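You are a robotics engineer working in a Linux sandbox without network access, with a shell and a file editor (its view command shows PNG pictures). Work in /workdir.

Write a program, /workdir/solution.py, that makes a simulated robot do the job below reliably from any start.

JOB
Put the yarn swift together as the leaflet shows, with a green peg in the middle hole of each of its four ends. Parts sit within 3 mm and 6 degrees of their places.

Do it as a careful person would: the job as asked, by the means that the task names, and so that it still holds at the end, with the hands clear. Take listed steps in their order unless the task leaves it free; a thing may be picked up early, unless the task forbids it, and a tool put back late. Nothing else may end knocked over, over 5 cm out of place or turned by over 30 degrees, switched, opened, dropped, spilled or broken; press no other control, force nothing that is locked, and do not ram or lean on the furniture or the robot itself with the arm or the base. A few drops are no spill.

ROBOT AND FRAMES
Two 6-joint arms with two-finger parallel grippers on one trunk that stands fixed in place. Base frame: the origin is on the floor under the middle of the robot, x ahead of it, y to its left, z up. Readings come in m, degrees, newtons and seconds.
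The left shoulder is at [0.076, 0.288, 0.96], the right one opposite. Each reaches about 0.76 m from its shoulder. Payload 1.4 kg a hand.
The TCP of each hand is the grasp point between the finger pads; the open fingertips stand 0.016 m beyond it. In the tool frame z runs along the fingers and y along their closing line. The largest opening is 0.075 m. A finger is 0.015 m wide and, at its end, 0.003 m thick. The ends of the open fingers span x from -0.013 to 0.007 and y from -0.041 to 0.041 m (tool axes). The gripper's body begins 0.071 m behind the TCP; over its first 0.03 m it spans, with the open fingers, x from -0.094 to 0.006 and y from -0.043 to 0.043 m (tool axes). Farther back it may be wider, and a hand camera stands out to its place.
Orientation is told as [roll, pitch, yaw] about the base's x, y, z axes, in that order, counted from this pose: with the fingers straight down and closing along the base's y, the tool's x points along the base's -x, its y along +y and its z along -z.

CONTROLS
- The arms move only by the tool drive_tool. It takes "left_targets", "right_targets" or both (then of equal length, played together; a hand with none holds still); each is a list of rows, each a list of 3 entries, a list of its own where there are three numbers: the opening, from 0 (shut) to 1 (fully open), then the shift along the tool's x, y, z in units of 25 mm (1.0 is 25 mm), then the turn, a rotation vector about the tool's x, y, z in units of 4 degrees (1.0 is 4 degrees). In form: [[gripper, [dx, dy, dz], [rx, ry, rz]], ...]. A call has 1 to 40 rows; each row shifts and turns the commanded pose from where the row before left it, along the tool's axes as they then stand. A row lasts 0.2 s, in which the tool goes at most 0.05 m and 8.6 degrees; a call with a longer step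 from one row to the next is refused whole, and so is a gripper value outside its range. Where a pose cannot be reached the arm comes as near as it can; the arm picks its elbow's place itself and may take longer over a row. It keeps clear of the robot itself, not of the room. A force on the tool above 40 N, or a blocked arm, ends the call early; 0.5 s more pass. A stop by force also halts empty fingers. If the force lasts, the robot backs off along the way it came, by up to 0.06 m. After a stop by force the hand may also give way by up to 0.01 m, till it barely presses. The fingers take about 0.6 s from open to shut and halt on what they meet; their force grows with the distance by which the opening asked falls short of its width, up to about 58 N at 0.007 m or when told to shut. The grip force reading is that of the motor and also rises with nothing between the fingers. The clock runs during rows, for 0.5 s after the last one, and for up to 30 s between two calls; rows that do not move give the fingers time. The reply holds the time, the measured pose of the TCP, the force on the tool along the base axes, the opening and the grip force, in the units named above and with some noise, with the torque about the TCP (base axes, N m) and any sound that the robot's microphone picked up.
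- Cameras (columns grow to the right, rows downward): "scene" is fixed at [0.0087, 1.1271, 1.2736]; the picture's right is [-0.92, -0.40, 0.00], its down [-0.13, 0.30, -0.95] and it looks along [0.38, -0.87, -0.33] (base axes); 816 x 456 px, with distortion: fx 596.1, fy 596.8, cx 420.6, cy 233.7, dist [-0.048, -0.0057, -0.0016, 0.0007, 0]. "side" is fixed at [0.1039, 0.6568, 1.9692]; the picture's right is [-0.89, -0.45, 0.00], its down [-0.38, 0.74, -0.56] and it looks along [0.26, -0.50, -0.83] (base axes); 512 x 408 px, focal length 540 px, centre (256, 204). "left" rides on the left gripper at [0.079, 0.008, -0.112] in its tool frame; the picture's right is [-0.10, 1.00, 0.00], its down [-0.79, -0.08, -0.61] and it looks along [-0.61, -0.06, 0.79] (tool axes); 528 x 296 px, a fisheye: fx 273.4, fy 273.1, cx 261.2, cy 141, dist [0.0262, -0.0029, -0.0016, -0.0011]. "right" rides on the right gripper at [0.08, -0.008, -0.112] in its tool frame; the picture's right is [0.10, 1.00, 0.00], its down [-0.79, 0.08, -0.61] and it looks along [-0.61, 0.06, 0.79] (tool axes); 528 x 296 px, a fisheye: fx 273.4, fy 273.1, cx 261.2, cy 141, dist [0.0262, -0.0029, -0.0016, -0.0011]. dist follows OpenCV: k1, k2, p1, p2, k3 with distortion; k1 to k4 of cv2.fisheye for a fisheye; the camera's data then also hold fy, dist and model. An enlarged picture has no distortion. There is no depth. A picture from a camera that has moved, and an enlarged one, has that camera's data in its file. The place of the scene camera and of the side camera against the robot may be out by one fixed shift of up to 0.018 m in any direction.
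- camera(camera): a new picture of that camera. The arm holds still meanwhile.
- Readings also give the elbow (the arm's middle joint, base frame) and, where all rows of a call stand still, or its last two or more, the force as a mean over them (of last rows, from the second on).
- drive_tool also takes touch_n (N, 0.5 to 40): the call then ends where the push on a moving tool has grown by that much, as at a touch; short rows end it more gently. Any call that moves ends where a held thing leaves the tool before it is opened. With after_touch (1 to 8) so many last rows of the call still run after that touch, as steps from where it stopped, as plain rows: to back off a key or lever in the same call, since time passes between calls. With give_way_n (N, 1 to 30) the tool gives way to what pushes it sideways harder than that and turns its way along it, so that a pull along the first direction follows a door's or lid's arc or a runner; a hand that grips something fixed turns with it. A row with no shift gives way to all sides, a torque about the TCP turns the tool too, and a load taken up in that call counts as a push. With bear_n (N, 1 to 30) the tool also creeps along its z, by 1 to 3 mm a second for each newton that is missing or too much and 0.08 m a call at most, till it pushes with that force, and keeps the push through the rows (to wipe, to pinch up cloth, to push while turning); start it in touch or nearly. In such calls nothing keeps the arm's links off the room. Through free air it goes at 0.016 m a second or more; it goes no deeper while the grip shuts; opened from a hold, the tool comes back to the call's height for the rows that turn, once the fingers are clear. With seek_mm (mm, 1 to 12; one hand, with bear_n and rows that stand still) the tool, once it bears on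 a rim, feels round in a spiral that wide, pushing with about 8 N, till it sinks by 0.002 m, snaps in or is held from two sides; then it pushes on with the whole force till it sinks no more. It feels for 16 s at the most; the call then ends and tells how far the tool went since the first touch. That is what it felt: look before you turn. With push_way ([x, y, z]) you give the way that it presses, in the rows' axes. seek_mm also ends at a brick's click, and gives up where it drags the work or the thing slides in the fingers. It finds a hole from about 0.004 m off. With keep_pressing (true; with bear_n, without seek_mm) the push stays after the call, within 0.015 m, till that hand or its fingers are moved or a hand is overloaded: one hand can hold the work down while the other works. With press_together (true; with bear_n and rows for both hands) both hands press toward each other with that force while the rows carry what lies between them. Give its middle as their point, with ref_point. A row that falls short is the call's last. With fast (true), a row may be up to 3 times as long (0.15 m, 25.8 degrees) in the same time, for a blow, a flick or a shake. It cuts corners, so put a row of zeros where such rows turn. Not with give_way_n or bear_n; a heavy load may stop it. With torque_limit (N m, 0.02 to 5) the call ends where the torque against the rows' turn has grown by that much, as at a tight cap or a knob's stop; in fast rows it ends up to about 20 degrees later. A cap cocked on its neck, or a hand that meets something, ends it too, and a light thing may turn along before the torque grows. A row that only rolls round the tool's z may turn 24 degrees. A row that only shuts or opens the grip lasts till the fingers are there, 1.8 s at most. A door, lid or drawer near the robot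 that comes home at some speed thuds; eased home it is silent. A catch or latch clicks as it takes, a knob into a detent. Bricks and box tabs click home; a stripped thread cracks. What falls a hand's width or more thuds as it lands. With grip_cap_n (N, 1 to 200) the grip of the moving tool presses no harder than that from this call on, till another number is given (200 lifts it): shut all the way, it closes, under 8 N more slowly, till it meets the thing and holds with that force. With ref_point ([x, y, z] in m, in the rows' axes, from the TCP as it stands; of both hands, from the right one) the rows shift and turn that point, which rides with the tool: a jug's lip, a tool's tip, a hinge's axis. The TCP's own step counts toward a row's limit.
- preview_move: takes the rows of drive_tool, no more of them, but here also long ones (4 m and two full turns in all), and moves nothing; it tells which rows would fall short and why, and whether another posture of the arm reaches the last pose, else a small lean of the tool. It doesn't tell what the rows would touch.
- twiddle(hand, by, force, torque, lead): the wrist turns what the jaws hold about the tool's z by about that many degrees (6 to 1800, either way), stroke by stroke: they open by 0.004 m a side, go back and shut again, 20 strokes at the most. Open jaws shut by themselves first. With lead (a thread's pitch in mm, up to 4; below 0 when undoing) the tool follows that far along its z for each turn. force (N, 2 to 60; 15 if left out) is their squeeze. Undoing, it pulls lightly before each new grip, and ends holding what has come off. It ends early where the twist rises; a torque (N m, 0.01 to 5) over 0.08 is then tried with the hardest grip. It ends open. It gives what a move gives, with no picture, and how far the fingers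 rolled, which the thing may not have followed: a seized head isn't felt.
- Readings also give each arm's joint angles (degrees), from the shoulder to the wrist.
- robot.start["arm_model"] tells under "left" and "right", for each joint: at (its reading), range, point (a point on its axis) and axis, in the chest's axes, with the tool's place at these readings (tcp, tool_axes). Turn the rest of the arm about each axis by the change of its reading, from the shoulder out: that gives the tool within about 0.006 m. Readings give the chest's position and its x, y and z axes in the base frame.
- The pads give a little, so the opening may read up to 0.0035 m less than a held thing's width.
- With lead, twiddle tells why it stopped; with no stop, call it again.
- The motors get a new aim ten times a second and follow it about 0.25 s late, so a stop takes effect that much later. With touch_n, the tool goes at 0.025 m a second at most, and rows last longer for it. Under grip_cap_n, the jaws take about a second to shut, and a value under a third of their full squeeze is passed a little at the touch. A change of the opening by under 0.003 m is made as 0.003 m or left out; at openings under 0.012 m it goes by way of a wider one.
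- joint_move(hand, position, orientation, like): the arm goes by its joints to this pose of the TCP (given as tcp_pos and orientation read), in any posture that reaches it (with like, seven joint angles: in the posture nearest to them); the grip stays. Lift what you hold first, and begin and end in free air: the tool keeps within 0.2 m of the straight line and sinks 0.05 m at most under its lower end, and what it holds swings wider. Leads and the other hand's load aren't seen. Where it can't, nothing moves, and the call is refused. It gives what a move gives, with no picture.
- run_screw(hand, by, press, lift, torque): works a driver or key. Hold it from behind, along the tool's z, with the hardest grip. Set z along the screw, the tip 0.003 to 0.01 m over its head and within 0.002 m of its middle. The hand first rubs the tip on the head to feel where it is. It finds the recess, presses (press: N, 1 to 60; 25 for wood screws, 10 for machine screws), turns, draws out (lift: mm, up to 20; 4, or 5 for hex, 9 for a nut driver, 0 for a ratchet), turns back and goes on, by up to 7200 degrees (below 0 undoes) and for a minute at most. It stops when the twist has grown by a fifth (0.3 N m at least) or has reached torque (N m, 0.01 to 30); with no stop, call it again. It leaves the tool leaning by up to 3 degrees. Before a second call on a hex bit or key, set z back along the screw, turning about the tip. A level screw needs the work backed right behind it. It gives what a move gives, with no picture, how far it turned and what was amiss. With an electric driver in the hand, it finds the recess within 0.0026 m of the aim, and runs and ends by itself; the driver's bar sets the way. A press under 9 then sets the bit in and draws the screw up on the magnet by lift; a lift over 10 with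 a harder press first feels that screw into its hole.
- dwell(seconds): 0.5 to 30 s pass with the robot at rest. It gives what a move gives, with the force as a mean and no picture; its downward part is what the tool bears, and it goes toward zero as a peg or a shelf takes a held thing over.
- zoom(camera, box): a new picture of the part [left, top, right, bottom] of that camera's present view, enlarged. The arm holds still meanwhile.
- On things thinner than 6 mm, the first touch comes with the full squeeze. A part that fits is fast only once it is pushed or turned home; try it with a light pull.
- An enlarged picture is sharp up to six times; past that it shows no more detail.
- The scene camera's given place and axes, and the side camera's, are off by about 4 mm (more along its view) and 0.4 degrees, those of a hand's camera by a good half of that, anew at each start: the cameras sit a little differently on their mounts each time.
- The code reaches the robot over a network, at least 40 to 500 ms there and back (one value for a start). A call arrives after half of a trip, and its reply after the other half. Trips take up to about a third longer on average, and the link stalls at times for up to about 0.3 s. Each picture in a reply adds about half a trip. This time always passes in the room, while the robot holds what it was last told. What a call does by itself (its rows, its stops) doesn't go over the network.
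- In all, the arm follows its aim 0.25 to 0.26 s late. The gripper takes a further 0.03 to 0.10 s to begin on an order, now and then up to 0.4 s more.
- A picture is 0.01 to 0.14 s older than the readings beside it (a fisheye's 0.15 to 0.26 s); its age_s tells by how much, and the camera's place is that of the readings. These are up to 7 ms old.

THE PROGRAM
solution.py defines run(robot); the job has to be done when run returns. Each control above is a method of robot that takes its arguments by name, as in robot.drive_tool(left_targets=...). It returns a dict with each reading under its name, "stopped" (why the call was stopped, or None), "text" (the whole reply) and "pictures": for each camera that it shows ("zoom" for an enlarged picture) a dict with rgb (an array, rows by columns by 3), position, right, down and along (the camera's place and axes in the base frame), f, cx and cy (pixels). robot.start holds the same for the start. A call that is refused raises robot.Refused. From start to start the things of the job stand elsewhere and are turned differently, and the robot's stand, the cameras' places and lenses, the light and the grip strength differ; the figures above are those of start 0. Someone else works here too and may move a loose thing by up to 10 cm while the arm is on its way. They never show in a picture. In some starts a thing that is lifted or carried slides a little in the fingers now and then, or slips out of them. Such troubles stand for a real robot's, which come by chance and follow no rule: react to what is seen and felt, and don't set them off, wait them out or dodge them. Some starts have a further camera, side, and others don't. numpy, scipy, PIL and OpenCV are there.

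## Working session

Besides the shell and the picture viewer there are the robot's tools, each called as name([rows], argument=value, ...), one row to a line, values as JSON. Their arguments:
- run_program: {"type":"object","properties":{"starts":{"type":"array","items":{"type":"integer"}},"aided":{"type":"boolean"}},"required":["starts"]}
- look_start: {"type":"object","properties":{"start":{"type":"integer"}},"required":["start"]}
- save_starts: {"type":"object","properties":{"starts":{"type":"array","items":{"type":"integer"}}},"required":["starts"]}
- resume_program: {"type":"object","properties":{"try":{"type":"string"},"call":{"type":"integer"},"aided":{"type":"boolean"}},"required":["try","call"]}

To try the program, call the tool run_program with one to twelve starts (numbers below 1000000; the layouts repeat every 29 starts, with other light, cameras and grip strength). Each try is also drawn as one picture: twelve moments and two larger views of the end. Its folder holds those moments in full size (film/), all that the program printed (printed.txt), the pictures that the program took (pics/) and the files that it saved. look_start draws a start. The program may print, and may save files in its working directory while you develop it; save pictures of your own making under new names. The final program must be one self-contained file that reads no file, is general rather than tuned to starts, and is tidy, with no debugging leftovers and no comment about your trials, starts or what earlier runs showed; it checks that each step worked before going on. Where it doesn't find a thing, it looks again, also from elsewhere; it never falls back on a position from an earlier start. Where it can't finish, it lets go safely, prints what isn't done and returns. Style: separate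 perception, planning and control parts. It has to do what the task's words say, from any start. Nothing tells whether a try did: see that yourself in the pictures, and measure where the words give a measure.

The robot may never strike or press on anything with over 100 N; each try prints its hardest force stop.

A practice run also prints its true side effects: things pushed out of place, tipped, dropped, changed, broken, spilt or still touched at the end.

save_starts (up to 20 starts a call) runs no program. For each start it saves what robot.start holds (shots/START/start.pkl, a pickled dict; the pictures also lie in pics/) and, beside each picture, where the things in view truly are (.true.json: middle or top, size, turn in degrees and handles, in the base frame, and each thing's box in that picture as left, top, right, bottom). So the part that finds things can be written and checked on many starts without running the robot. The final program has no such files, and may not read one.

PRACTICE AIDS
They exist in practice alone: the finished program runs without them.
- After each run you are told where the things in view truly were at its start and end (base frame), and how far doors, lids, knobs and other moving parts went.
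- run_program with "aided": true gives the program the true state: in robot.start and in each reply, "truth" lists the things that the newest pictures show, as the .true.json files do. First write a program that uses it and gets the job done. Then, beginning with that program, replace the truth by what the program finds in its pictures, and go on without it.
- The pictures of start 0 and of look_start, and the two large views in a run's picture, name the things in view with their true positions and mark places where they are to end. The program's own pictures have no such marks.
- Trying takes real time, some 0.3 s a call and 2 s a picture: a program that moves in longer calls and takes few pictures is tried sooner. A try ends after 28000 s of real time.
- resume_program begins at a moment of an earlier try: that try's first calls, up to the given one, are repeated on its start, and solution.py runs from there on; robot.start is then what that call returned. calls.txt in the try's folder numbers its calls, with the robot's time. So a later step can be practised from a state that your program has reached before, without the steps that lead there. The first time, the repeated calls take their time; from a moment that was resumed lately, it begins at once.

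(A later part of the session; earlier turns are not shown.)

```bash
cd /workdir; cat src/e_job.py | sed -n 1,420p
```

```text
SURVEY_POINTS = [(0.45, 0.3), (0.45, 0.03), (0.58, 0.32), (0.72, 0.4), (0.6, 0.05), (0.36, 0.28), (0.33, 0.03)]


class Unfinished(Exception):
    """The job cannot be taken any further."""


@dataclass
class Load:
    """What the working hand holds."""
    name: str
    plan: Transfer
    pose: np.ndarray    # in the tool frame
    origin: np.ndarray  # the tool's pose when it took the part


class Workplace:
    """The two hands, what they know of the table, and their ways of moving and looking about."""

    def __init__(self, robot):
        self.hands = {side: Hand(robot, side) for side in SIDES}
        self.arms = [hand.arm for hand in self.hands.values()]
        self.scene = Scene()
        self.reckoning = Reckoning(self.arms, self.scene)
        self.hand = None    # the hand at work; the other one waits aside
        self.helper = None  # or steadies the swift
        self.load = None

    def travel(self, goal):
        hand, load, points = self.hand, self.load, np.zeros((0, 3))
        if load:
            points = carry(load.pose, self.scene.things[load.name].shape.edges["point"][::3])
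        hand.move(*plan_route(hand.arm, hand.pose, goal, hand.opening, points, self.scene.obstacles(load and load.name)))

    def park(self):
        if self.hand:
            self.travel(rest_pose(self.hand.side))
        self.hand = None

    def dismiss_helper(self):
        helper, self.helper, self.scene.helper = self.helper, None, []
        if helper:
            helper.set_opening(0.04)
            helper.move(raised(helper.pose, 0.09), pace=0.012)
            helper.move(rest_pose(helper.side))

    def use(self, side):
        if self.hand is not self.hands[side]:
            self.park()
            self.hand = self.hands[side]
        return self.hand

    def look(self, view=WIDE_VIEW, unsure=(), missing=(), swift_lost=False, far=False):
        """Takes a picture, updates the scene and the arms' models; returns the names seen.

        Unless it looks far, it leaves out distant things that were once seen from nearer.
        """
        scene, hand, load = self.scene, self.hand, self.load
        picture = hand.picture(self.reckoning, view)
        if load:
            shape = scene.things[load.name].shape
            doubt = spread((0.4, 1), 0.5, (0.7, 1.5), 0.7 if shape.boxes else 0.01)
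            scene.things[load.name] = Item(shape, picture.tool @ load.pose, doubt, True, inverse(load.pose)[:3, 3])
        sighting = Sighting(picture, scene)
        if swift_lost:
            sighting.find_swift()
        new = [name for name in missing if sighting.discover(name)]
        scene.things.update(sighting.items)
        limit = FARTHEST_VIEW if far else NEAR_VIEW
        near = [name for name, item in scene.things.items() if name not in BOARDS and not item.held
                and picture.remoteness(item.place) < max(limit, 1.2 * item.remoteness)]
        guesses = {name: scene.expected(name) for name in scene.things if name in new + near or load and name == load.name}
        for name in unsure:
            guess = scene.expected(name)
            guesses[name] = replace(guess, spread=spread(3, 3, 3, 3 if guess.shape.boxes else 0.01))
        for name in [*new, *unsure]:
            if name not in scene.built:
                self.reckoning.forget(name)
        sighting.confirm(guesses, unsure)
        self.reckoning.learn(hand.arm, hand.read, sighting.picture.tool, sighting.items, guesses)
        motion = hand.pose @ inverse(sighting.picture.tool)
        scene.update({name: item.moved(motion) for name, item in sighting.items.items()}, unsure)
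        if load and load.name in sighting.items:
            load.pose = inverse(hand.pose) @ scene.things[load.name].pose
        return set(sighting.items)

    def missing(self):
        return [name for name in SHAPES if name not in self.scene.things]

    def survey(self, least=0):
        """Looks the table over with both hands until every thing is found."""
        views = itertools.product((0, 35, -35), SURVEY_POINTS, ("right", "left"))
        for count, (swing, (x, y), side) in enumerate(views):
            if count >= least and not self.missing():
                return
            hand = self.use(side)
            self.travel(overview(hand.arm, (x, y * SIDES[side]), swing))
            self.look(missing=self.missing(), far=True)
        raise Unfinished("could not find the " + ", ".join(self.missing()))

    def lose(self, name, place):
        self.scene.built.pop(name, None)
        self.scene.things.pop(name)
        self.scene.lost[name] = place

    def search(self, name):
        """Looks for a thing that is no longer where it was: nearby first, then all over."""
        for swing in (0, 40, -40):
            self.travel(overview(self.hand.arm, self.scene.lost[name], swing))
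            if name in self.look(missing=[name], far=True):
                return
        self.survey()

    def views_of_swift(self, unsure=()):
        """Looks at the swift from side after side, even if it was shifted or its arms have spun; yields the names seen."""
        scene = self.scene
        wanted = [name for name in (*FEET, *ARMS) if name in scene.built and name not in unsure]
        for swing in (0, 35, -35, 65, -65):
            self.travel(overview(self.hand.arm, scene.swift[:3, 3], swing))
            for swift_lost in (False, True):
                before = scene.swift, scene.spin
                seen = self.look(unsure=unsure, swift_lost=swift_lost, far=True)
                if wanted[-1] in seen and len(seen & set(wanted)) >= min(2, len(wanted)):
                    yield seen
                    break
                scene.swift, scene.spin = before
                scene.arrange(scene.built)

    def search_swift(self):
        if not any(self.views_of_swift()):
            raise Unfinished("could not find the swift")


# ======================================================================================
# The job
# ======================================================================================

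@dataclass(eq=False)
class Step:
    """A part and where it belongs."""
    name: str
    place: np.ndarray   # the part's final pose, in the frame of its host
    host: str           # the part that it goes into; None for the swift's axis or the table
    gate: float         # its height over that place where it meets the pin or the hole
    opposite: str = None    # the peg at the other end of the same arm


@dataclass
class Misfit:
    """How a part stands to its seat."""
    height: float
    miss: np.ndarray    # of its leading end from the seat's axis, along the room's x and y
    lean: float
    twist: float

    @classmethod
    def of(cls, item, seat):
        local = inverse(seat) @ item.pose
        end = carry(local, (0, 0, -TENON_LENGTH * (item.shape is PEG))) * (1, 1, 0)
        return cls(local[2, 3], (seat[:3, :3] @ end)[:2], lean_of(local),
                   abs(wrap(yaw_of(local), 180)) if item.shape.boxes else 0.0)


class Builder(Workplace):
    """Takes the parts one by one and fits them."""

    def seat(self, step):
        """The part's place on its host as that was last seen."""
        return (self.scene.things[step.host].pose if step.host else self.scene.swift) @ step.place

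    @staticmethod
    def hosts(step):
        """The parts that show where the seat is."""
        return {step.host} if step.host else set(FEET)

    def level_seat(self, step, turned=0.0):
        """The part's place with the swift at rest, and its arms turned on by this much."""
        swift = self.scene.swift
        rest = self.scene.place_of(step.host) if step.host else swift
        return swift @ turn("z", turned) @ inverse(swift) @ rest @ step.place

    def seats(self, step):
        """Where the hand has to bring the part: a peg also turns the arms back square."""
        return [self.level_seat(step, turned) for turned in (0.0, -self.scene.spin)[:1 + (step.name in PEGS)]]

    def steadied(self, step, takes):
        """The plans of both hands for a peg whose arm can be held by the peg at its other end, or None."""
        scene = self.scene
        if step.opposite not in scene.built:
            return None
        return plan_steadied(self.arms, takes, self.level_seat(step), scene.things[step.opposite],
                             scene.besides(step.name, step.opposite))

    def tool_at(self, seat, height):
        """The tool pose that holds the load this high over the seat."""
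        return raised(seat, height) @ turn("z", self.load.plan.seat_spin) @ inverse(self.load.pose)

    # ---- taking and letting go

    def spot_again(self, name):
        """Makes sure that a thing is still where the hand is going."""
        if name not in self.look():
            self.hand.move(raised(self.hand.pose, 0.03))
            if name in self.scene.built:
                raise SwiftLost("the swift is not where it was")
            self.lose(name, self.scene.things[name].place)
            raise Mishap(f"the {name} is not where it was")

    def reach_for(self, name, plan):
        """Brings the open fingers round the part, looking before every step."""
        hand, grip, things = self.use(plan.arm.side), plan.grip, self.scene.things
        self.scene.reorient(name, plan.spin)
        clear, lined_up = grip.depth + 0.012, False
        hand.set_opening(grip.opening)
        self.travel(raised(things[name].pose @ grip.tool, clear + 0.04))
        for count in range(16):
            if lined_up:
                self.look()     # from this low the part may be hard to make out
            else:
                self.spot_again(name)
            grasp = things[name].pose @ grip.tool
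            off = (hand.pose - grasp)[:3, 3]
            aside, angle = np.hypot(*off[:2]), apart(hand.pose, grasp)[1]
            if np.linalg.norm(off) < 0.0018 + 0.0002 * count and angle < 2 + 0.1 * count:
                return
            if aside > 0.015 and off[2] < clear - 0.005:
                hand.nudge(raised(hand.pose, clear - off[2]))
            lined_up = off[2] < clear + 0.01 and aside < 0.0045 and angle < 4
            hand.nudge(raised(grasp, 0.0 if lined_up else clear))
        raise Mishap(f"the hand did not get to the {name}")

    def take(self, name, plan, lift=True):
        self.reach_for(name, plan)
        hand, scene = self.hand, self.scene
        item = scene.things[name]
        load = Load(name, plan, inverse(hand.pose) @ item.pose, hand.pose)
        hand.set_opening(0.0)
        if abs(hand.opening - plan.grip.width) > 0.005:
            hand.set_opening(plan.grip.opening)
            raise Mishap(f"the fingers did not close on the {name}")
        self.load = load
        if item.shape is SEATED_PEG:
            scene.things[name] = replace(item, shape=PEG)
            if item.place[2] < TABLE + SOCKET_TOP + 0.005:
                scene.sockets.append(Item(SOCKET, item.pose))
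        if lift:
            hand.move(raised(hand.pose, 0.04), pace=0.008)
        if name in self.watch_load():
            offset = carry(load.pose, plan.grip.tool[:3, 3])[1]
            hand.recentre(offset)
            load.pose = shift(y=-offset) @ load.pose

    def holds(self):
        return self.hand.opening > self.load.plan.grip.width - 0.008

    def watch_load(self, view=WIDE_VIEW):
        """Looks at the held part and what is around it; returns the names seen."""
        if not self.holds():
            raise Mishap(f"the {self.load.name} has slipped out")
        return self.look(view)

    def let_go(self):
        hand, name, grip, things = self.hand, self.load.name, self.load.plan.grip, self.scene.things
        shape, pose = things[name].shape, hand.pose @ self.load.pose
        things[name] = Item(SEATED_PEG if shape is PEG and lean_of(pose) < 45 else shape, pose)
        self.load = None
        hand.set_opening(grip.opening)
        hand.move(raised(hand.pose, grip.depth + 0.04), pace=0.012)

    def set_down(self, place):
        """Sets the held part on the table, lets go of it and sees where it has come to rest."""
        name = self.load.name
        self.travel(self.tool_at(place, 0.03))
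        for _ in range(6):
            self.watch_load()
            height = self.scene.things[name].place[2] - place[2, 3]
            if height < 0.0015:
                break
            self.hand.nudge(self.tool_at(place, 0.004 if height > 0.015 else -0.002))
        self.let_go()
        if name not in self.look(unsure=[name]):
            self.lose(name, place[:3, 3])

    def drag(self, name, plan):
        """Draws a flat part nearer with the shut fingertips."""
        hand, things = self.use(plan.arm.side), self.scene.things

        def touch(height):
            return shift(*things[name].place + height * UP) @ plan.tool

        hand.set_opening(0.0)
        self.travel(touch(0.06))
        for height in (0.02, 0.006, 0.005):
            self.look()
            hand.nudge(touch(height))
        hand.nudge(touch(-0.007))
        hand.nudge(shift(*plan.way) @ touch(-0.007), touching=True)
        hand.move(raised(hand.pose, 0.05), pace=0.012)
        hand.set_opening(FULL_OPENING)
        self.lose(name, things[name].place + plan.way)

    def fetch(self, step):
        """Takes a part for fitting or, if it lies badly for that, brings it to lie better."""
        name, scene, seats, started = step.name, self.scene, self.seats(step), self.is_started(step)
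        scene.settle(name)
        takes = ways_to_take(self.arms, scene.things[name], scene.besides(name), fitting=False)
        plans = not started and self.steadied(step, takes)
        plan = plans[0] if plans else plan_transfer(takes, seats, scene.besides(name))
        if not started and (not plan or plan.cost > CLASH):
            if scene.things[name].remoteness > NEAR_VIEW and name not in scene.lost:
                return self.lose(name, scene.things[name].place)    # so that it is looked at from nearer
            relay = plan_relay(self.arms, scene, name, takes, seats)
            if relay:
                self.take(name, relay[1])
                return self.set_down(relay[0])
        if plan:
            return self.take(name, plan, lift=not started)
        drag = plan_drag(self.arms, scene, name)
        if not drag:
            raise Unfinished(f"the {name} is out of reach")
        self.drag(name, drag)

    # ---- fitting

    def measure(self, step, close=True):
        """The held part's misfit, from one picture that shows both the part and its seat."""
        view = WIDE_VIEW
        if close and step.name in PEGS:
            around = carry(self.seat(step), corners((-0.04, -0.04, 0), (0.04, 0.04, 0)))
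            view = self.hand.view_of(np.r_[around, carry(self.hand.pose @ self.load.pose, [(0, 0, PEG_LENGTH + 0.005)])])
        for view in (view, WIDE_VIEW):
            seen = self.watch_load(view)
            if step.name in seen and seen & self.hosts(step):
                return Misfit.of(self.scene.things[step.name], self.seat(step))
        if step.name in seen:
            raise SwiftLost("the swift is not where it was")
        raise Mishap(f"the {step.name} cannot be made out between the fingers")

    def steady(self, name, plan):
        """Has the other hand hold a seated peg.

        An arm tips at a light touch, and as it springs back it shakes the loose pegs out.
        """
        worker, load = self.hand, self.load
        self.hand = self.helper = self.hands[plan.arm.side]
        self.load = None
        try:
            self.reach_for(name, plan)
            self.helper.set_opening(0.0)
            self.scene.helper = [Item(HAND, self.helper.pose)]
        finally:
            self.hand, self.load = worker, load

    def prepare(self, step):
        """Plans anew for the held part, since the swift may have been moved; returns whether it is still held.

        It has the arm steadied where that can be done, and sets the part down if this grip will no longer do.
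        """
        name, load, scene, seats = step.name, self.load, self.scene, self.seats(step)
        takes = [replace(load.plan, cost=0.0)]
        plans = self.steadied(step, takes)
        if plans:
            load.plan = plans[0]
            self.steady(step.opposite, plans[1])
            return True
        plan = plan_transfer(takes, seats, scene.besides(name))
        relay = (not plan or plan.cost > CLASH) and name not in PEGS and plan_relay(self.arms, scene, name, takes, seats)
        if relay:
            load.plan = relay[1]
            self.set_down(relay[0])
            return False
        if not plan:
            raise Unfinished(f"the {name}'s place is out of reach")
        load.plan = plan
        return True

    def approach(self, step):
        """Brings the held part near its seat, to where the camera has a free view of the pin or hole."""
        load, scene = self.load, self.scene
        shape = scene.things[step.name].shape
        if step.name in PEGS:
            self.travel(self.tool_at(self.level_seat(step), step.gate + PEG_LENGTH + 0.015))
            self.hand.nudge(self.tool_at(self.level_seat(step), step.gate + 0.025), pace=0.02)
            return self.measure(step, close=False)
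        poses = [self.tool_at(self.seat(step), step.gate + 0.025) @ shift(y=aside)
                 for aside in ((0.04, -0.04) if step.gate else (0.0,))]
        self.travel(max(poses, key=lambda pose: min(self.hand.arm.margin(pose), 1000 * nearest_gap(
            carry(pose @ load.pose, shape.edges["point"]), scene.besides(step.name, *BOARDS, *scene.built)))))
        return self.measure(step)

    def hover(self, step, aim, misfit):
        """Brings the held part to rest just over its gate, with its leading end at the aim."""
        for count in range(20):
            height = misfit.height - step.gate
            off = np.linalg.norm(misfit.miss - aim)
            if 0.0015 < height < 0.007 and off < 0.0006 + 0.0001 * count and max(misfit.lean, misfit.twist) < 1.5:
                return
            goal = max(0.0045, 0.25 * height, min(0.012, 0.5 * off))
            self.hand.nudge(shift(*aim) @ self.tool_at(self.level_seat(step), step.gate + goal), pace=0.013)
            misfit = self.measure(step)
        raise Mishap(f"the hand did not come to rest over the {step.name}'s place")

    def dive(self, step, aim):
        """Lowers the hovering part and coaxes it down the bevel; returns how it stands then."""
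        push, goal, touching, stalled, last = aim, -0.004, False, 0, np.inf
        for _ in range(8):
            self.hand.nudge(shift(*push) @ self.tool_at(self.seat(step), step.gate + goal), pace=0.015, touching=touching)
            if stalled:
                self.hand.stir(0.001 + 0.0015 * stalled)
            misfit = self.measure(step)
            height, off = misfit.height - step.gate, misfit.miss - aim
            touching, on_flat = height < 0.0012, height > -0.0005
            stalled, last = (stalled + 1) * (touching and height > last - 0.0003), height
            if height < -0.0055 or on_flat and (stalled or np.linalg.norm(off) > 0.002) or stalled > 2:
                break
            push, goal = (push - off, height - 0.005) if touching else (aim, -0.004)
        return misfit

    def thread(self, step, misfit):
        """Gets the held part started on the pin or in its hole."""
```

```bash
cd /workdir; cat src/e_job.py | sed -n 420,630p
```

```text
        """Gets the held part started on the pin or in its hole."""
        aim = np.zeros(2)
        for _ in range(10):
            self.hover(step, aim, misfit)
            misfit = self.dive(step, aim)
            height, off = misfit.height - step.gate, np.linalg.norm(misfit.miss)
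            if height < -0.0055:
                return
            if -0.0005 < height < 0.0012:   # on the flat, so it is farther off than the bevel is wide
                aim = 0.7 * aim - 0.6 * unit(misfit.miss) * max(0.0, PIN_BEVEL + 0.0005 - off)
            self.hand.nudge(raised(self.hand.pose, 0.009 - min(height, 0.0)), touching=height < 0.0012)
            misfit = self.measure(step)
        raise Unfinished(f"the {step.name} would not go in")

    def sink(self, step):
        """Lowers the held part the rest of the way and presses it home."""
        height = Misfit.of(self.scene.things[step.name], self.seat(step)).height
        for _ in range(8):
            self.hand.nudge(self.tool_at(self.seat(step), max(height - 0.022, -0.003)), touching=True)
            if height < 0.019:
                self.hand.press(self.seat(step)[:3, 3], 3.5)
            height = self.measure(step).height
            if height < 0.002:
                return

    def plug_in(self, step):
        """Lowers a peg into an arm that is not held, by small steps, and turns the arms square with it.

        A tenon that binds tips the arm instead of sliding in; once it is well in, it is left to drop home.
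        """
        scene, stalls, home = self.scene, 0, 0.0022
        for count in range(80):
            misfit = self.measure(step)
            above = Misfit.of(scene.things[step.name], self.level_seat(step)).height
            gap, tipped, askew = misfit.height - step.gate, misfit.height - above, scene.spin
            if misfit.height < home and tipped < 0.0007 and abs(askew) < 1.5:
                return
            lined_up = np.linalg.norm(misfit.miss) < (0.0007 + 0.00002 * count if gap > 0.0005 else 0.0015)
            stalls = (stalls + 1) * (tipped > 0.0009 and misfit.height > home)
            if stalls and gap < -0.006:
                home += 0.0012
            if gap > 0.0035 or gap > -0.0004 and not (lined_up and misfit.lean < 2):
                goal = step.gate + max(0.002, 0.25 * gap)
            elif stalls:
                goal = above if tipped < 0.002 else misfit.height - 0.0008
            elif gap > -0.002:
                goal = min(above, step.gate) - 0.0011
            elif misfit.height < home:
                goal = max(0.001, misfit.height - 0.0003)
            else:
                goal = max(0.001, above - 0.003)
            wiggle = (-1)**stalls * min(0.0005 * max(stalls - 1, 0), 0.002)
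            seat = self.level_seat(step, -np.clip(askew, -5, 5) * (gap < -0.006)) @ shift(wiggle)
            self.hand.nudge(self.tool_at(seat, goal), pace=0.013 if gap > 0.0035 else 0.003)
        raise Mishap(f"the {step.name} would not go in")

    def deliver(self, step):
        """Fits the held part, lets go of it and checks that it sits."""
        scene, name, started = self.scene, step.name, self.is_started(step)
        if not step.gate:
            return self.set_down(self.seat(step))
        if not started and not self.prepare(step):
            return
        misfit = None if started else self.approach(step)
        try:
            if name in PEGS and not self.helper:
                self.plug_in(step)
            else:
                if misfit:
                    self.thread(step, misfit)
                self.sink(step)
        except Mishap:
            if not self.is_started(step):   # once it is in, pulling it out again could upset the swift
                raise
        self.let_go()
        scene.built[name] = scene.built.get(step.host, np.eye(4)) @ step.place
        self.dismiss_helper()
        self.inspect([step], self.look(unsure=[name]))

    def is_started(self, step):
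        """Whether the part is on the pin or in its hole."""
        misfit = Misfit.of(self.scene.things[step.name], self.seat(step))
        return misfit.height < step.gate - 0.004 and misfit.height > -0.004 and np.linalg.norm(misfit.miss) < 0.005

    def sits(self, step):
        item, seat = self.scene.things[step.name], self.seat(step)
        misfit = Misfit.of(item, seat)
        if not step.gate:
            return abs(misfit.height) < 0.004 and np.linalg.norm(misfit.miss) < 0.01 and misfit.lean < 3
        off, sight = item.place - seat[:3, 3], unit(item.place - (self.hand.pose @ self.hand.mount)[:3, 3])
        return np.linalg.norm(off - 0.5 * (off @ sight) * sight) < 0.0027 and misfit.lean < 4.5

    def inspect(self, steps, seen=frozenset()):
        """Looks at parts that should be in place, unless they were just seen there; strikes off those that are not."""
        scene, astray = self.scene, {}

        def unproven(steps, seen):
            shown = [step for step in steps if step.name in seen and seen & self.hosts(step) - {step.name}]
            astray.update({step.name: scene.things[step.name] for step in shown})
            return [step for step in steps if step not in shown or not self.sits(step)]

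        steps = unproven(steps, seen)
        if steps:
            self.hand.wait(3.0)
            for seen in itertools.islice(self.views_of_swift(unsure=[step.name for step in steps]), 3):
                steps = unproven(steps, seen)
                if not steps:
                    break
        for step in steps:
            self.lose(step.name, scene.things[step.name].place)
            if step.name in astray:
                scene.things[step.name] = astray[step.name]

    def recover(self):
        """After a mishap: notes a part that has left the fingers, and gets the hand clear."""
        hand, load = self.hand, self.load
        if load and not self.holds():
            self.load = None
            self.lose(load.name, (hand.pose @ load.pose)[:3, 3])
            hand.set_opening(load.plan.grip.opening)
        hand.move(raised(hand.pose, max(0.0, TABLE + 0.16 - hand.pose[2, 3])), pace=0.012)
        self.dismiss_helper()

    def perform(self, step):
        """Goes on with a part from however things stand, until it is in its place."""
        name, scene, swift_lost = step.name, self.scene, False
        for attempt in range(12):
            if attempt == 4:
                step = replace(step, opposite=None)     # steadying the arm may be what fails
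            try:
                if swift_lost:
                    self.search_swift()
                    swift_lost = False
                if not self.load:
                    if name in self.missing():
                        self.search(name)
                    if name in scene.built or not step.gate and self.sits(step):
                        return
                    self.fetch(step)
                if self.load:
                    self.deliver(step)
            except Mishap as mishap:
                print(f"Trying again: {mishap}.")
                swift_lost |= isinstance(mishap, SwiftLost)
                self.recover()
        raise Unfinished(f"the {name} does not sit in its place")

    # ---- the leaflet's steps

    def peg_steps(self):
        """The pegs, nearest first, each with its hole."""
        scene = self.scene
        holes = [(shift(way * PEG_HOLE, 0, BAR_HEIGHT / 2), arm) for arm in ARMS for way in (-1, 1)]
        pegs = sorted(PEGS, key=lambda name: np.linalg.norm(scene.things[name].place - scene.swift[:3, 3]))
        order = plan_pegs(self.arms, scene, pegs, [scene.place_of(arm) @ place for place, arm in holes])
        return [Step(name, *holes[k], TENON_LENGTH, pegs[order.index(k ^ 1)]) for name, k in zip(pegs, order)]

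    def set_base(self):
        scene = self.scene
        scene.swift = plan_site(self.arms, scene)
        self.perform(Step("base", np.eye(4), None, 0.0))
        base = scene.things["base"]
        scene.swift = level(*base.place[:2], TABLE + BAR_HEIGHT / 2, yaw_of(base.pose))
        scene.built["base"] = np.eye(4)

    def build(self):
        scene = self.scene
        if not scene.built:
            for side in SIDES:
                self.use(side)
            self.survey(least=4)
            self.set_base()
        self.perform(Step("cross foot", turn("z", 90), None, PIN_TOP))
        self.perform(Step("disc", shift(z=DISC_SEAT), None, PIN_TOP - BAR_HEIGHT / 2))
        self.perform(Step("lower arm", shift(z=ARM_SEAT), None, PIN_TOP - ARM_SEAT + BAR_HEIGHT / 2))
        self.perform(Step("upper arm", turn("z", 90), "lower arm", PIN_TOP - ARM_SEAT))
        steps = self.steps = getattr(self, "steps", None) or self.peg_steps()
        for _ in range(6):
            for step in steps:
                self.perform(step)
            self.inspect([step for step in steps if step.name in scene.built])
            if abs(scene.spin) > 3:
                scene.built.pop(steps[-1].name, None)
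            if all(name in scene.built for name in PEGS):
                return
        raise Unfinished("the pegs do not stay in their places")

    def withdraw(self):
        """Puts back whatever the hand still holds, and parks it."""
        if self.load:
            self.travel(raised(self.load.origin, 0.03))
            self.hand.nudge(self.load.origin)
            self.let_go()
        self.dismiss_helper()
        self.park()


def run(robot):
    builder = Builder(robot)
    try:
        builder.build()
        print("The yarn swift is together.")
    except (Unfinished, Mishap, robot.Refused) as reason:
        print(f"Not finished: {reason}.")
    try:
        builder.withdraw()
    except (Mishap, robot.Refused) as reason:
        print(f"The hands are not parked: {reason}.")
```

```bash
cd /workdir; cat src/c_planning.py; cat src/d_control.py
```

```text
# ======================================================================================
# Planning
# ======================================================================================

SIDES = {"left": 1, "right": -1}
PEG_HOLE = HOLE_OFFSETS[1]
DISC_SEAT = (BAR_HEIGHT + DISC_HEIGHT) / 2
ARM_SEAT = BAR_HEIGHT + DISC_HEIGHT
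CLASH = 100.0           # the cost from which on a plan may touch something on its way
FITTING_ROOM = 10.0     # the margin that an arm needs to move finely
SHIFTING_COST = 15.0    # what it takes to be worth moving the base before building on it


@dataclass
class Grip:
    """A way to hold a part."""
    tool: np.ndarray    # the tool's pose in the part's frame
    width: float
    opening: float      # of the fingers on the way to the part and away from it
    depth: float        # how far the fingertips reach down past the part's top
    spins: tuple        # the turns about its axis that leave the part the same
    cost: float
    fine: bool = True   # whether the part can be fitted in this grip, and not only be shifted


@dataclass
class Transfer:
    """How one hand takes a part, turned by spin about its axis, and sets it down again."""
    arm: ArmModel
    grip: Grip
    spin: float
    seat_spin: float
    cost: float


@dataclass
class Drag:
    """How one hand draws a part over the table with its shut fingertips."""
    arm: ArmModel
    tool: np.ndarray    # the tool's pose, from the part's place along the room's axes
    way: np.ndarray


def on_fingertips(tool):
    """The tool's pose, shifted so that the lowest corner of the fingertips is at the origin."""
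    z, rear, front, _ = FINGER_SECTIONS[0]
    return shift(*-min(carry(tool, [(rear, 0, z), (front, 0, z)]), key=lambda corner: corner[2])) @ tool


def grip_at(x, tip_height, tilt):
    """The tool pose whose lowest fingertip corner is at this height."""
    return shift(x, 0, tip_height + on_fingertips(pointing(tilt))[2, 3]) @ pointing(tilt)


def grips_for(shape):
    """The grips that suit a part."""
    around = tuple(range(0, 360, 15))
    if shape is DISC:
        return [Grip(grip_at(-0.012 * np.sin(np.radians(tilt)) - 0.002, -0.0035, tilt), 2 * DISC_RADIUS, 0.066,
                     0.01, around, (tilt / 12)**2, fine=tilt < 30) for tilt in (5, 15, 22, 28, 35, 42, 47)]
    if shape is SEATED_PEG:
        return [Grip(grip_at(0.0, PEG_LENGTH - depth, tilt), 2 * PEG_RADIUS, 0.04, depth, around,
                     ((tilt - 15) / 10)**2 + 100 * (0.05 - depth))
                for tilt in (10, 20, 28, 35, 42) for depth in (0.05, 0.03)]
    if shape is PEG:    # lying; fingers that lean toward the tenon can stand it up
        return [Grip(inverse(LYING) @ grip_at(0.065, -0.0055, tilt), 2 * PEG_RADIUS, 0.036, 0.014,
                     tuple(range(0, 360, 10)), abs(tilt + 32) / 10, fine=tilt < -20)
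                for tilt in (-32, -25, -10, 5, 20, 35)]
    return [Grip(grip_at(-offset, -0.0045, tilt), BAR_WIDTH, 0.052, 0.014, (0, 180),
                 ((tilt - 15) / 9)**2 + 700 * (offset - 0.048))
            for tilt in (5, 15, 25, 35) for offset in (0.048, 0.065)]


def holds_for(item, seat):
    """The grips that steady the arm with this seat: on the peg at its other end, or on that end itself."""
    if item.shape is SEATED_PEG:
        return grips_for(SEATED_PEG)
    end = -np.sign((inverse(item.pose) @ seat)[0, 3])
    return [Grip(shift(end * offset) @ turn("z", yaw) @ grip_at(0.0, -0.0045, tilt), BAR_WIDTH, 0.052, 0.014, (0,),
                 ((tilt - 15) / 12)**2 + 100 * (0.135 - offset))
            for offset in (0.135, 0.11) for yaw in (0, 180) for tilt in (-10, 0, 10, 20, 30, 40)]


def reach_cost(margin, room=0.0):
    return np.where(margin > 2, np.maximum(38 - margin, 0)**2 / 30 + CLASH * (margin < room), np.inf)


def crowding_cost(tool, opening, things):
    """The cost of having the hand close to things; beyond CLASH if it would touch them."""
    fingers, body = (carry(tool, points) for points in gripper_points(opening))
    boards, others = ([item for item in things if (item.shape is BOARD) == flat] for flat in (True, False))
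    floor = min(fingers[:, 2].min() - TABLE, nearest_gap(fingers, boards), body[:, 2].min() - TABLE, nearest_gap(body, boards))
    gap = min(nearest_gap(fingers, others), nearest_gap(body, others) - 0.005, 10 * floor)
    return 2000 * max(0.0, 0.012 - gap) if gap > 0 else CLASH - 5000 * gap


def spin_costs(arm, poses, grip, room):
    """For each spin, what it costs the arm to have the tool at a part in all these poses; and the first tool pose."""
    tools = np.array([[pose @ turn("z", spin) @ grip.tool for spin in grip.spins] for pose in poses])
    costs = reach_cost(np.minimum(arm.margin(tools), arm.margin(raised(tools, 0.05))).min(axis=0), room)
    costs = costs + 0.02 * abs(arm.read_joints(tools[0])[0][:, 5])
    costs[tools[0, :, 2, 3] - abs(tools[0, :, 2, 1]) * grip.opening < TABLE] = np.inf
    return costs, tools[0]


def best_spin(arm, poses, grip, things, room=0.0):
    """The cheapest way to have the tool at a part in the first pose, and go on to the others: cost and spin."""
    costs, tools = spin_costs(arm, poses, grip, room)
    best = (np.inf, 0.0)
    for k in np.argsort(costs):
        if costs[k] < best[0]:
            best = min(best, (costs[k] + crowding_cost(tools[k], grip.opening, things), grip.spins[k]))
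    return best


def ways_to_take(arms, item, things, fitting=True):
    """The beginnings of transfers: for each hand and grip, the easiest way to take the item."""
    takes = []
    for arm, grip in itertools.product(arms, [grip for grip in grips_for(item.shape) if grip.fine or not fitting]):
        cost, spin = best_spin(arm, [item.pose], grip, things)
        takes.append(Transfer(arm, grip, spin, spin, cost + grip.cost))
    return takes


def plan_transfer(takes, seats, things, fitting=True):
    """The easiest way to end one of these transfers at the first seat and go on to the others, or None."""
    best, limit = None, 2 * CLASH
    for take in takes:
        if take.cost < limit and (take.grip.fine or not fitting):
            cost, spin = best_spin(take.arm, seats, take.grip, things, FITTING_ROOM * fitting)
            if take.cost + cost < limit:
                best = replace(take, seat_spin=spin, cost=take.cost + cost)
                limit = best.cost
    return best


def stances(arm, seat, grip, things, heights):
    """The easy ways to have the tool at a seated peg: cost, spin, and the room the arm takes at these heights over it."""
    return [(cost + crowding_cost(tool, grip.opening, things), spin,
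             arm_balls(arm.side, np.array([raised(tool, height) for height in heights])))
            for spin, cost, tool in zip(grip.spins, *spin_costs(arm, [seat], grip, FITTING_ROOM)) if cost < CLASH]


def plan_steadied(arms, takes, seat, handle, things):
    """The easiest way to end one of these transfers at a seat while the other hand holds the handle: a peg or an arm.

    Returns the transfer, whose cost includes that of the hold, and the hold; or None.
    """
    best, limit = None, CLASH
    for worker, helper in itertools.permutations(arms):
        puts = [(replace(take, seat_spin=spin, cost=take.cost + cost), balls)
                for take in takes if take.arm is worker and take.grip.fine and take.cost < CLASH
                for cost, spin, balls in stances(worker, seat, take.grip, things, (0.0, 0.06, 0.12))]
        holds = [(Transfer(helper, grip, spin, spin, 0.5 * (cost + grip.cost)), balls)
                 for grip in holds_for(handle, seat) if puts
                 for cost, spin, balls in stances(helper, handle.pose, grip, things, (0.0, 0.09))]
        for (put, its_balls), (hold, other_balls) in itertools.product(puts, holds):
            if put.cost + hold.cost < limit:
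                gap = balls_gap(its_balls, other_balls)
                cost = put.cost + hold.cost + 1000 * max(0.0, 0.04 - gap)
                if gap > 0.012 and cost < limit:
                    best, limit = (replace(put, cost=cost), hold), cost
    return best


def plan_pegs(arms, scene, pegs, seats):
    """The order in which these pegs best go to the seats, of which the first and the last two share an arm.

    The first two pegs go into different arms, so that each can be held while its arm gets the other one.
    """
    @functools.cache
    def cost(seat, filled):
        peg, seated = scene.things[pegs[len(filled)]], {k: Item(SEATED_PEG, seats[k]) for k in filled}
        opposite = seated.pop(seat ^ 1, None)
        things = scene.besides(*pegs[:len(filled) + 1]) + list(seated.values())
        takes = ways_to_take(arms, peg, things)
        if opposite:
            plans = plan_steadied(arms, takes, seats[seat], opposite, things)
            return plans[0].cost if plans else 3 * CLASH
        transfer = plan_transfer(takes, [seats[seat]], things)
        return transfer.cost if transfer else 3 * CLASH

    return min((order for order in itertools.permutations(range(4)) if order[0] ^ 1 != order[1]),
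               key=lambda order: sum(cost(seat, frozenset(order[:k])) for k, seat in enumerate(order)))


def table_points(scene, inset, step):
    """Points that are surely well on the table: those within the span of the two boards."""
    rim = np.concatenate([carry(board.pose, board.shape.edges["point"]) for board in scene.boards()])
    span = cv2.convexHull(rim[:, :2].astype(np.float32))
    return [(x, y) for x in np.arange(0.3, 0.66, step) for y in np.arange(-0.27, 0.28, step)
            if cv2.pointPolygonTest(span, (x, y), True) > inset]


def plan_relay(arms, scene, name, takes, seats):
    """A place from which the part can be taken for fitting, and the one of the transfers that gets it there; or None."""
    item, things = scene.things[name], scene.besides(name)
    points = item.shape.edges["point"][::3]
    middle = shift(*np.mean(item.shape.bounds(), axis=0))
    attitude = (LYING if item.shape.colour == GREEN else np.eye(4)) @ inverse(middle)
    yaws, rest = range(0, 360, 360 if item.shape is DISC else 45), TABLE - carry(attitude, points)[:, 2].min()
    places = [level(x, y, rest, yaw) @ attitude for x, y in table_points(scene, 0.05, 0.04) for yaw in yaws]
    places = [place for place in places if nearest_gap(carry(place, points) * (1, 1, 0) + (TABLE + 0.003) * UP, things) > 0.02]
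    if item.shape is PEG and lean_of(item.pose) > 86:
        places += [swayed((item.pose @ middle)[:3, 3], np.radians([0, 0, 0, 0, 0, yaw])) @ item.pose for yaw in yaws[1:]]
    onward = [plan_transfer(ways_to_take(arms, replace(item, pose=place), things), seats, things) for place in places]
    best = (2 * CLASH, None)
    for cost, k in sorted((plan.cost, k) for k, plan in enumerate(onward) if plan and plan.cost < CLASH):
        transfer = cost < best[0] and plan_transfer(takes, [places[k]], things, fitting=False)
        if transfer and cost + transfer.cost < best[0]:
            best = cost + transfer.cost, (places[k], transfer)
    return best[1]


def plan_drag(arms, scene, name):
    """How to draw a flat part that is too far off for a grip nearer to an arm, or None."""
    item, things = scene.things[name], scene.besides(name)
    arm = min(arms, key=lambda arm: np.linalg.norm(item.place - ARM_ROOT[arm.side]))
    away = (item.place - ARM_ROOT[arm.side]) * (1, 1, 0)
    bearing = np.degrees(np.arctan2(away[1], away[0]))
    rim = carry(raised(item.pose, 0.002), item.shape.edges["point"][::3])
    ways = [np.zeros(3)]
    for aside in (0, 20, -20, 40, -40, 60, -60):
        steps = -np.arange(0.005, 0.13, 0.005)[:, None] * turn("z", bearing + aside)[:3, 0]
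        ways += itertools.takewhile(lambda way: nearest_gap(rim + way, things) > 0.002, steps)
    way = min(ways, key=lambda way: np.linalg.norm(away + way) + 0.1 * np.linalg.norm(way))
    touch = shift(*0.012 * unit(way)) @ level(0, 0, rim[:, 2].max() - 0.002 - item.place[2], bearing)

    def cost(tool):
        tools = [shift(*item.place + share * way) @ tool for share in (0, 1)]
        return sum(reach_cost(arm.margin(raised(pose, 0.02))) + crowding_cost(pose, 0.0, things) for pose in tools)

    tool = min((touch @ on_fingertips(pointing(tilt) @ turn("z", spin))
                for tilt in range(40, 70, 4) for spin in (-90, -75, -60, 60, 75, 90)), key=cost)
    return Drag(arm, tool, way) if np.linalg.norm(way) > 0.01 and cost(tool) < CLASH else None


def footprint(half_length, step=0.02):
    """Points around a bar that lies along x."""
    xs = np.linspace(-half_length, half_length, round(2 * half_length / step) + 1)
    return np.array([(x, y, 0) for x in xs for y in (-BAR_WIDTH / 2, BAR_WIDTH / 2)])


def site_costs(sites, bar_arm, peg_arm, boards, loose):
    """What it would cost to build the swift with its base at each of these poses."""
    def cheapest(arm, seats, shape, spins):
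        costs = [reach_cost(arm.margin(raised(seats @ turn("z", spin) @ grip.tool, 0.04))) + grip.cost
                 for grip in grips_for(shape) for spin in spins]
        return np.min(costs, axis=0)

    costs = sum(2 * cheapest(bar_arm, sites @ level(0, 0, ARM_SEAT, yaw), FOOT, (0, 180)) for yaw in (0, 90))
    for yaw in range(0, 360, 90):
        holes = (sites @ turn("z", yaw) @ shift(PEG_HOLE, 0, ARM_SEAT + BAR_HEIGHT / 2))[:, :3, 3]
        away = holes - ARM_ROOT[peg_arm.side]
        seats = np.tile(np.eye(4), (len(sites), 1, 1))
        seats[:, :3, 3] = holes
        seats[:, :3, :3] = Rotation.from_rotvec(np.outer(np.arctan2(away[:, 1], away[:, 0]), UP)).as_matrix()
        costs = costs + cheapest(peg_arm, seats, SEATED_PEG, (0,))
    bar = footprint(FOOT_LENGTH / 2)
    cross = np.r_[bar, carry(turn("z", 90), bar)]
    feet = (cross @ sites[:, :3, :3].transpose(0, 2, 1) + sites[:, None, :3, 3]).reshape(-1, 3)
    gaps = [np.ones(len(feet))]
    for item in boards + loose:
        feet[:, 2] = item.place[2] - 0.002 * (item.shape is BOARD)
        gaps.append(item.shape.distance(carry(inverse(item.pose), feet)) - 0.02 * (item.shape is DISC))
    gap = np.min(gaps, axis=0).reshape(len(sites), -1).min(axis=1)
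    return costs + np.where(gap > 0.012, 1000 * np.maximum(0.03 - gap, 0), np.inf)


def plan_site(arms, scene):
    """Where to build: the base's own pose, or a pose between the boards that suits both arms."""
    base, boards = scene.things["base"], scene.boards()
    loose = scene.besides("base", *BOARDS)
    bar_arm, peg_arm = sorted(arms, key=lambda arm: -SIDES[arm.side] * scene.things["cross foot"].place[1])
    sites = np.array([level(x, y, TABLE + BAR_HEIGHT / 2, yaw)
                      for x, y in table_points(scene, 0.115, 0.015) for yaw in range(0, 180, 15)])
    costs = site_costs(np.r_[base.pose[None], sites], bar_arm, peg_arm, boards, loose)
    outside = np.linalg.norm(sites[:, :3, 3] - base.place, axis=1).min() > 0.02
    best, takes = (costs[0] + CLASH * outside, None), ways_to_take(arms, base, scene.besides("base"))
    for k in np.argsort(costs[1:])[:40]:
        if costs[k + 1] + SHIFTING_COST < best[0]:
            transfer = plan_transfer(takes, [sites[k]], scene.besides("base"))
            if transfer:
                best = min(best, (costs[k + 1] + SHIFTING_COST + 0.2 * transfer.cost, k), key=lambda pair: pair[0])
    return base.pose if best[1] is None else sites[best[1]]


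def rest_pose(side):
    return level(0.24, 0.34 * SIDES[side], TABLE + 0.28) @ pointing(10)


def overview(arm, point, swing=0.0):
    """A tool pose from which the hand's camera has the surroundings of the point in clear view."""
    away = np.subtract(point[:2], ARM_ROOT[arm.side][:2])
    target = level(*point[:2], TABLE + 0.04, np.degrees(np.arctan2(away[1], away[0])) + swing)
    poses = np.array([target @ pointing(tilt) @ turn("y", -sight) @ shift(z=-distance) @ turn("y", sight)
                      @ shift(*-CAMERA_PLACE) for distance in (0.45, 0.4, 0.35) for sight in (17, 11)
                      for tilt in (25, 20, 30, 15, 10, 38)])
    poses = poses[poses[:, 2, 3] > TABLE + 0.19]
    return poses[np.argmax(np.minimum(arm.margin(poses), 11))]


def blend(side, start, end, shares):
    """Poses on the straight line between two, turning as the joints would."""
    first, last = joints_of(side, np.array([start, end]))[0]
    poses = [forward(side, first + share * (last - first)) for share in shares]
    return [rigid(pose[:3, :3], start[:3, 3] + share * (end - start)[:3, 3]) for pose, share in zip(poses, shares)]


def plan_route(arm, start, goal, opening, load, things):
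    """Waypoints to the goal: straight if the way is free, else as little higher as needed."""
    points = np.concatenate([*gripper_points(opening), load])

    def gap(poses):
        return nearest_gap(np.concatenate([carry(pose, points) for pose in poses]), things)

    needed = min(0.018, 0.9 * gap([start]), 0.9 * gap([goal]))
    for lift in np.arange(0.0, 0.2, 0.02):
        height = min(start[2, 3], goal[2, 3]) + lift
        first, last = (raised(pose, max(0.0, height - pose[2, 3])) for pose in (start, goal))
        if gap(blend(arm.side, first, last, np.linspace(0, 1, 25))) >= needed:
            break
    return [first, last, goal]


# ======================================================================================
# Control
# ======================================================================================

ROW_SHIFT, ROW_TURN, ROWS_PER_CALL = 0.025, 4.0, 40
LARGEST_LAG = spread(12, 25, 3, 3)
WIDE_VIEW = np.radians([-41, -31, 41, 31])


class Mishap(Exception):
    """A step went wrong in a way that calls for a fresh look and another go."""


class SwiftLost(Mishap):
    """The swift is not where it was last seen."""


class Hand:
    """One arm with its gripper and camera; all poses are true ones, as far as they are known."""

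    def __init__(self, robot, side):
        self.robot, self.side, self.arm = robot, side, ArmModel(side)
        self._note(robot.start)
        shot = robot.start["pictures"][side]
        self.focal, self.centre, self.size = shot["f"], (shot["cx"], shot["cy"]), shot["rgb"].shape[1::-1]
        self.mount = self.told_mount = inverse(self.read) @ camera_pose(shot)
        self.aim, self.order = self.read, min(1.0, self.opening / FULL_OPENING)
        self.lag, self.trail, self.gains = np.zeros(6), np.zeros(6), None

    def _note(self, reply):
        angles = reply[f"{self.side}_orientation"]
        self.read = rigid(Rotation.from_euler("xyz", angles, degrees=True).as_matrix() @ FINGERS_DOWN,
                          reply[f"{self.side}_tcp_pos"])
        self.opening = reply[f"{self.side}_gripper_width"]

    @property
    def pose(self):
        return self.arm.true_pose(self.read)

    def _drive(self, aims, **options):
        """Sends the commanded pose through the aims."""
        aims = [self.aim, *aims, aims[-1]]
        steps = [untwist(inverse(first) @ second) for first, second in zip(aims, aims[1:])]
        rows = [[self.order, (step[:3] / ROW_SHIFT).tolist(), (np.degrees(step[3:]) / ROW_TURN).tolist()]
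                for step in steps]
        for step in np.diff(joints_of(self.side, np.array(aims))[0], axis=0):
            self.trail = np.clip(self.trail + step, -JOINT_PLAY, JOINT_PLAY)
        for first in range(0, len(rows), ROWS_PER_CALL):
            reply = self.robot.drive_tool(**{f"{self.side}_targets": rows[first:first + ROWS_PER_CALL]}, **options)
            self._note(reply)
            if reply["stopped"]:
                self.aim = self.read
                raise Mishap(f"the {self.side} hand was stopped ({reply['stopped']})")
        self.aim = aims[-1]

    def _glide(self, waypoints, pace):
        """Rows' aims through the waypoints, easing in and out of each leg.

        The arm strays from its readings where the joints' errors change quickly, so it goes slowly there.
        """
        aims, start, shares = [], self.aim, np.linspace(0, 1, 9)
        for end in waypoints:
            poses = blend(self.side, start, end, shares)
            joints, errors = joints_of(self.side, np.array(poses))[0], [self.arm.joint_errors(pose) for pose in poses]
            steps = np.c_[np.array([apart(*pair) for pair in zip(poses, poses[1:])]) / (pace, 4),
                          np.diff(joints, axis=0) / 4.5, np.diff(errors, axis=0) / 0.6]
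            rows = np.r_[0, np.cumsum(abs(steps).max(axis=1))]
            count = int(np.ceil(rows[-1] - 0.01))
            eased = rows[-1] * (1 - np.cos(np.pi * np.arange(1, count) / max(count, 1))) / 2
            aims += blend(self.side, start, end, np.interp(eased, rows, shares)) + [end] * (count > 0)
            start = end
        return aims or [start]

    def move(self, *waypoints, pace=0.025):
        """Goes through free air; ends within a few millimetres of the last waypoint."""
        for _ in range(2):
            self._drive(self._glide([self.arm.read_pose(pose) for pose in waypoints], pace))
            if np.all(abs(sway_between(self.read, self.aim)) < LARGEST_LAG):
                return
            self.aim, waypoints = self.read, waypoints[-1:]     # the robot has cut a row short

    def nudge(self, goal, pace=0.008, touching=False):
        """Goes to a pose nearby, making up for the arm's sag and for the play of joints that turn back."""
        start = joints_of(self.side, self.aim)[0] - self.trail
        if not touching:
            self.lag = np.clip(sway_between(self.read, forward(self.side, start)), -2 * LARGEST_LAG, 2 * LARGEST_LAG)
        goal = self.arm.read_pose(goal)
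        end = joints_of(self.side, swayed(goal[:3, 3], self.lag) @ goal)[0]
        trail = np.where(abs(end - start) > JOINT_PLAY / 4, np.sign(end - start) * JOINT_PLAY, self.trail)
        self._drive(self._glide([forward(self.side, joints + trail) for joints in (start, end)], pace))

    def give(self, point):
        """The motion by which the soft arm yields to one newton that pushes up at the point."""
        joints, tip = joints_of(self.side, self.read)[0], self.pose[:3, 3]
        slopes = np.array([sway_between(self.read, forward(self.side, joints + 0.01 * step)) for step in np.eye(6)])
        slopes /= np.radians(0.01)
        return slopes.T @ (slopes @ np.r_[UP, np.cross(point - tip, UP)] / JOINT_STIFFNESS)

    def press(self, point, force):
        """Pushes straight down at the point with about this force, and lets up again."""
        low = swayed(self.aim[:3, 3], -force * self.give(point)) @ self.aim
        self._drive(blend(self.side, self.aim, low, [0.2, 0.4, 0.6, 0.8, 1, 1, 1, 0.6, 0.3, 0]))

    def stir(self, radius):
        """Circles sideways about the present aim, to free a part that rests on a rim."""
        angles = np.radians(np.arange(0, 481, 40))
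        self._drive([shift(radius * np.cos(angle), radius * np.sin(angle)) @ self.aim for angle in angles] + [self.aim])

    def set_opening(self, opening):
        self.order = opening / FULL_OPENING
        self._drive([self.aim] * 3)

    def wait(self, seconds):
        self._note(self.robot.dwell(seconds=seconds))

    def view_of(self, points):
        """The angles, left, top, right and bottom, within which the camera sees the points."""
        local = carry(inverse(self.pose @ self.mount), points)
        angles = unit(local[:, :2]) * np.arctan2(np.hypot(local[:, 0], local[:, 1]), local[:, 2])[:, None]
        return np.r_[angles.min(axis=0) - 0.05, angles.max(axis=0) + 0.05]

    def picture(self, reckoning, view):
        box = np.clip(view * self.focal + np.tile(self.centre, 2), 0, np.tile(self.size, 2))
        shot = self.robot.zoom(camera=self.side, box=[int(edge) for edge in box])["pictures"]["zoom"]
        self.read = camera_pose(shot) @ inverse(self.told_mount)
        picture = Picture(shot, self.mount, *reckoning.expect(self.arm, self.read), self.opening, self.gains)
        self.gains = picture.gains
        return picture

    def recentre(self, offset):
        """Takes in that the camera shows the middle of the jaws this far along the tool's y."""
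        self.mount = shift(y=-offset) @ self.mount
        self.arm.errors[self.arm.TOOL] += (0, 1000 * offset, 0)
```

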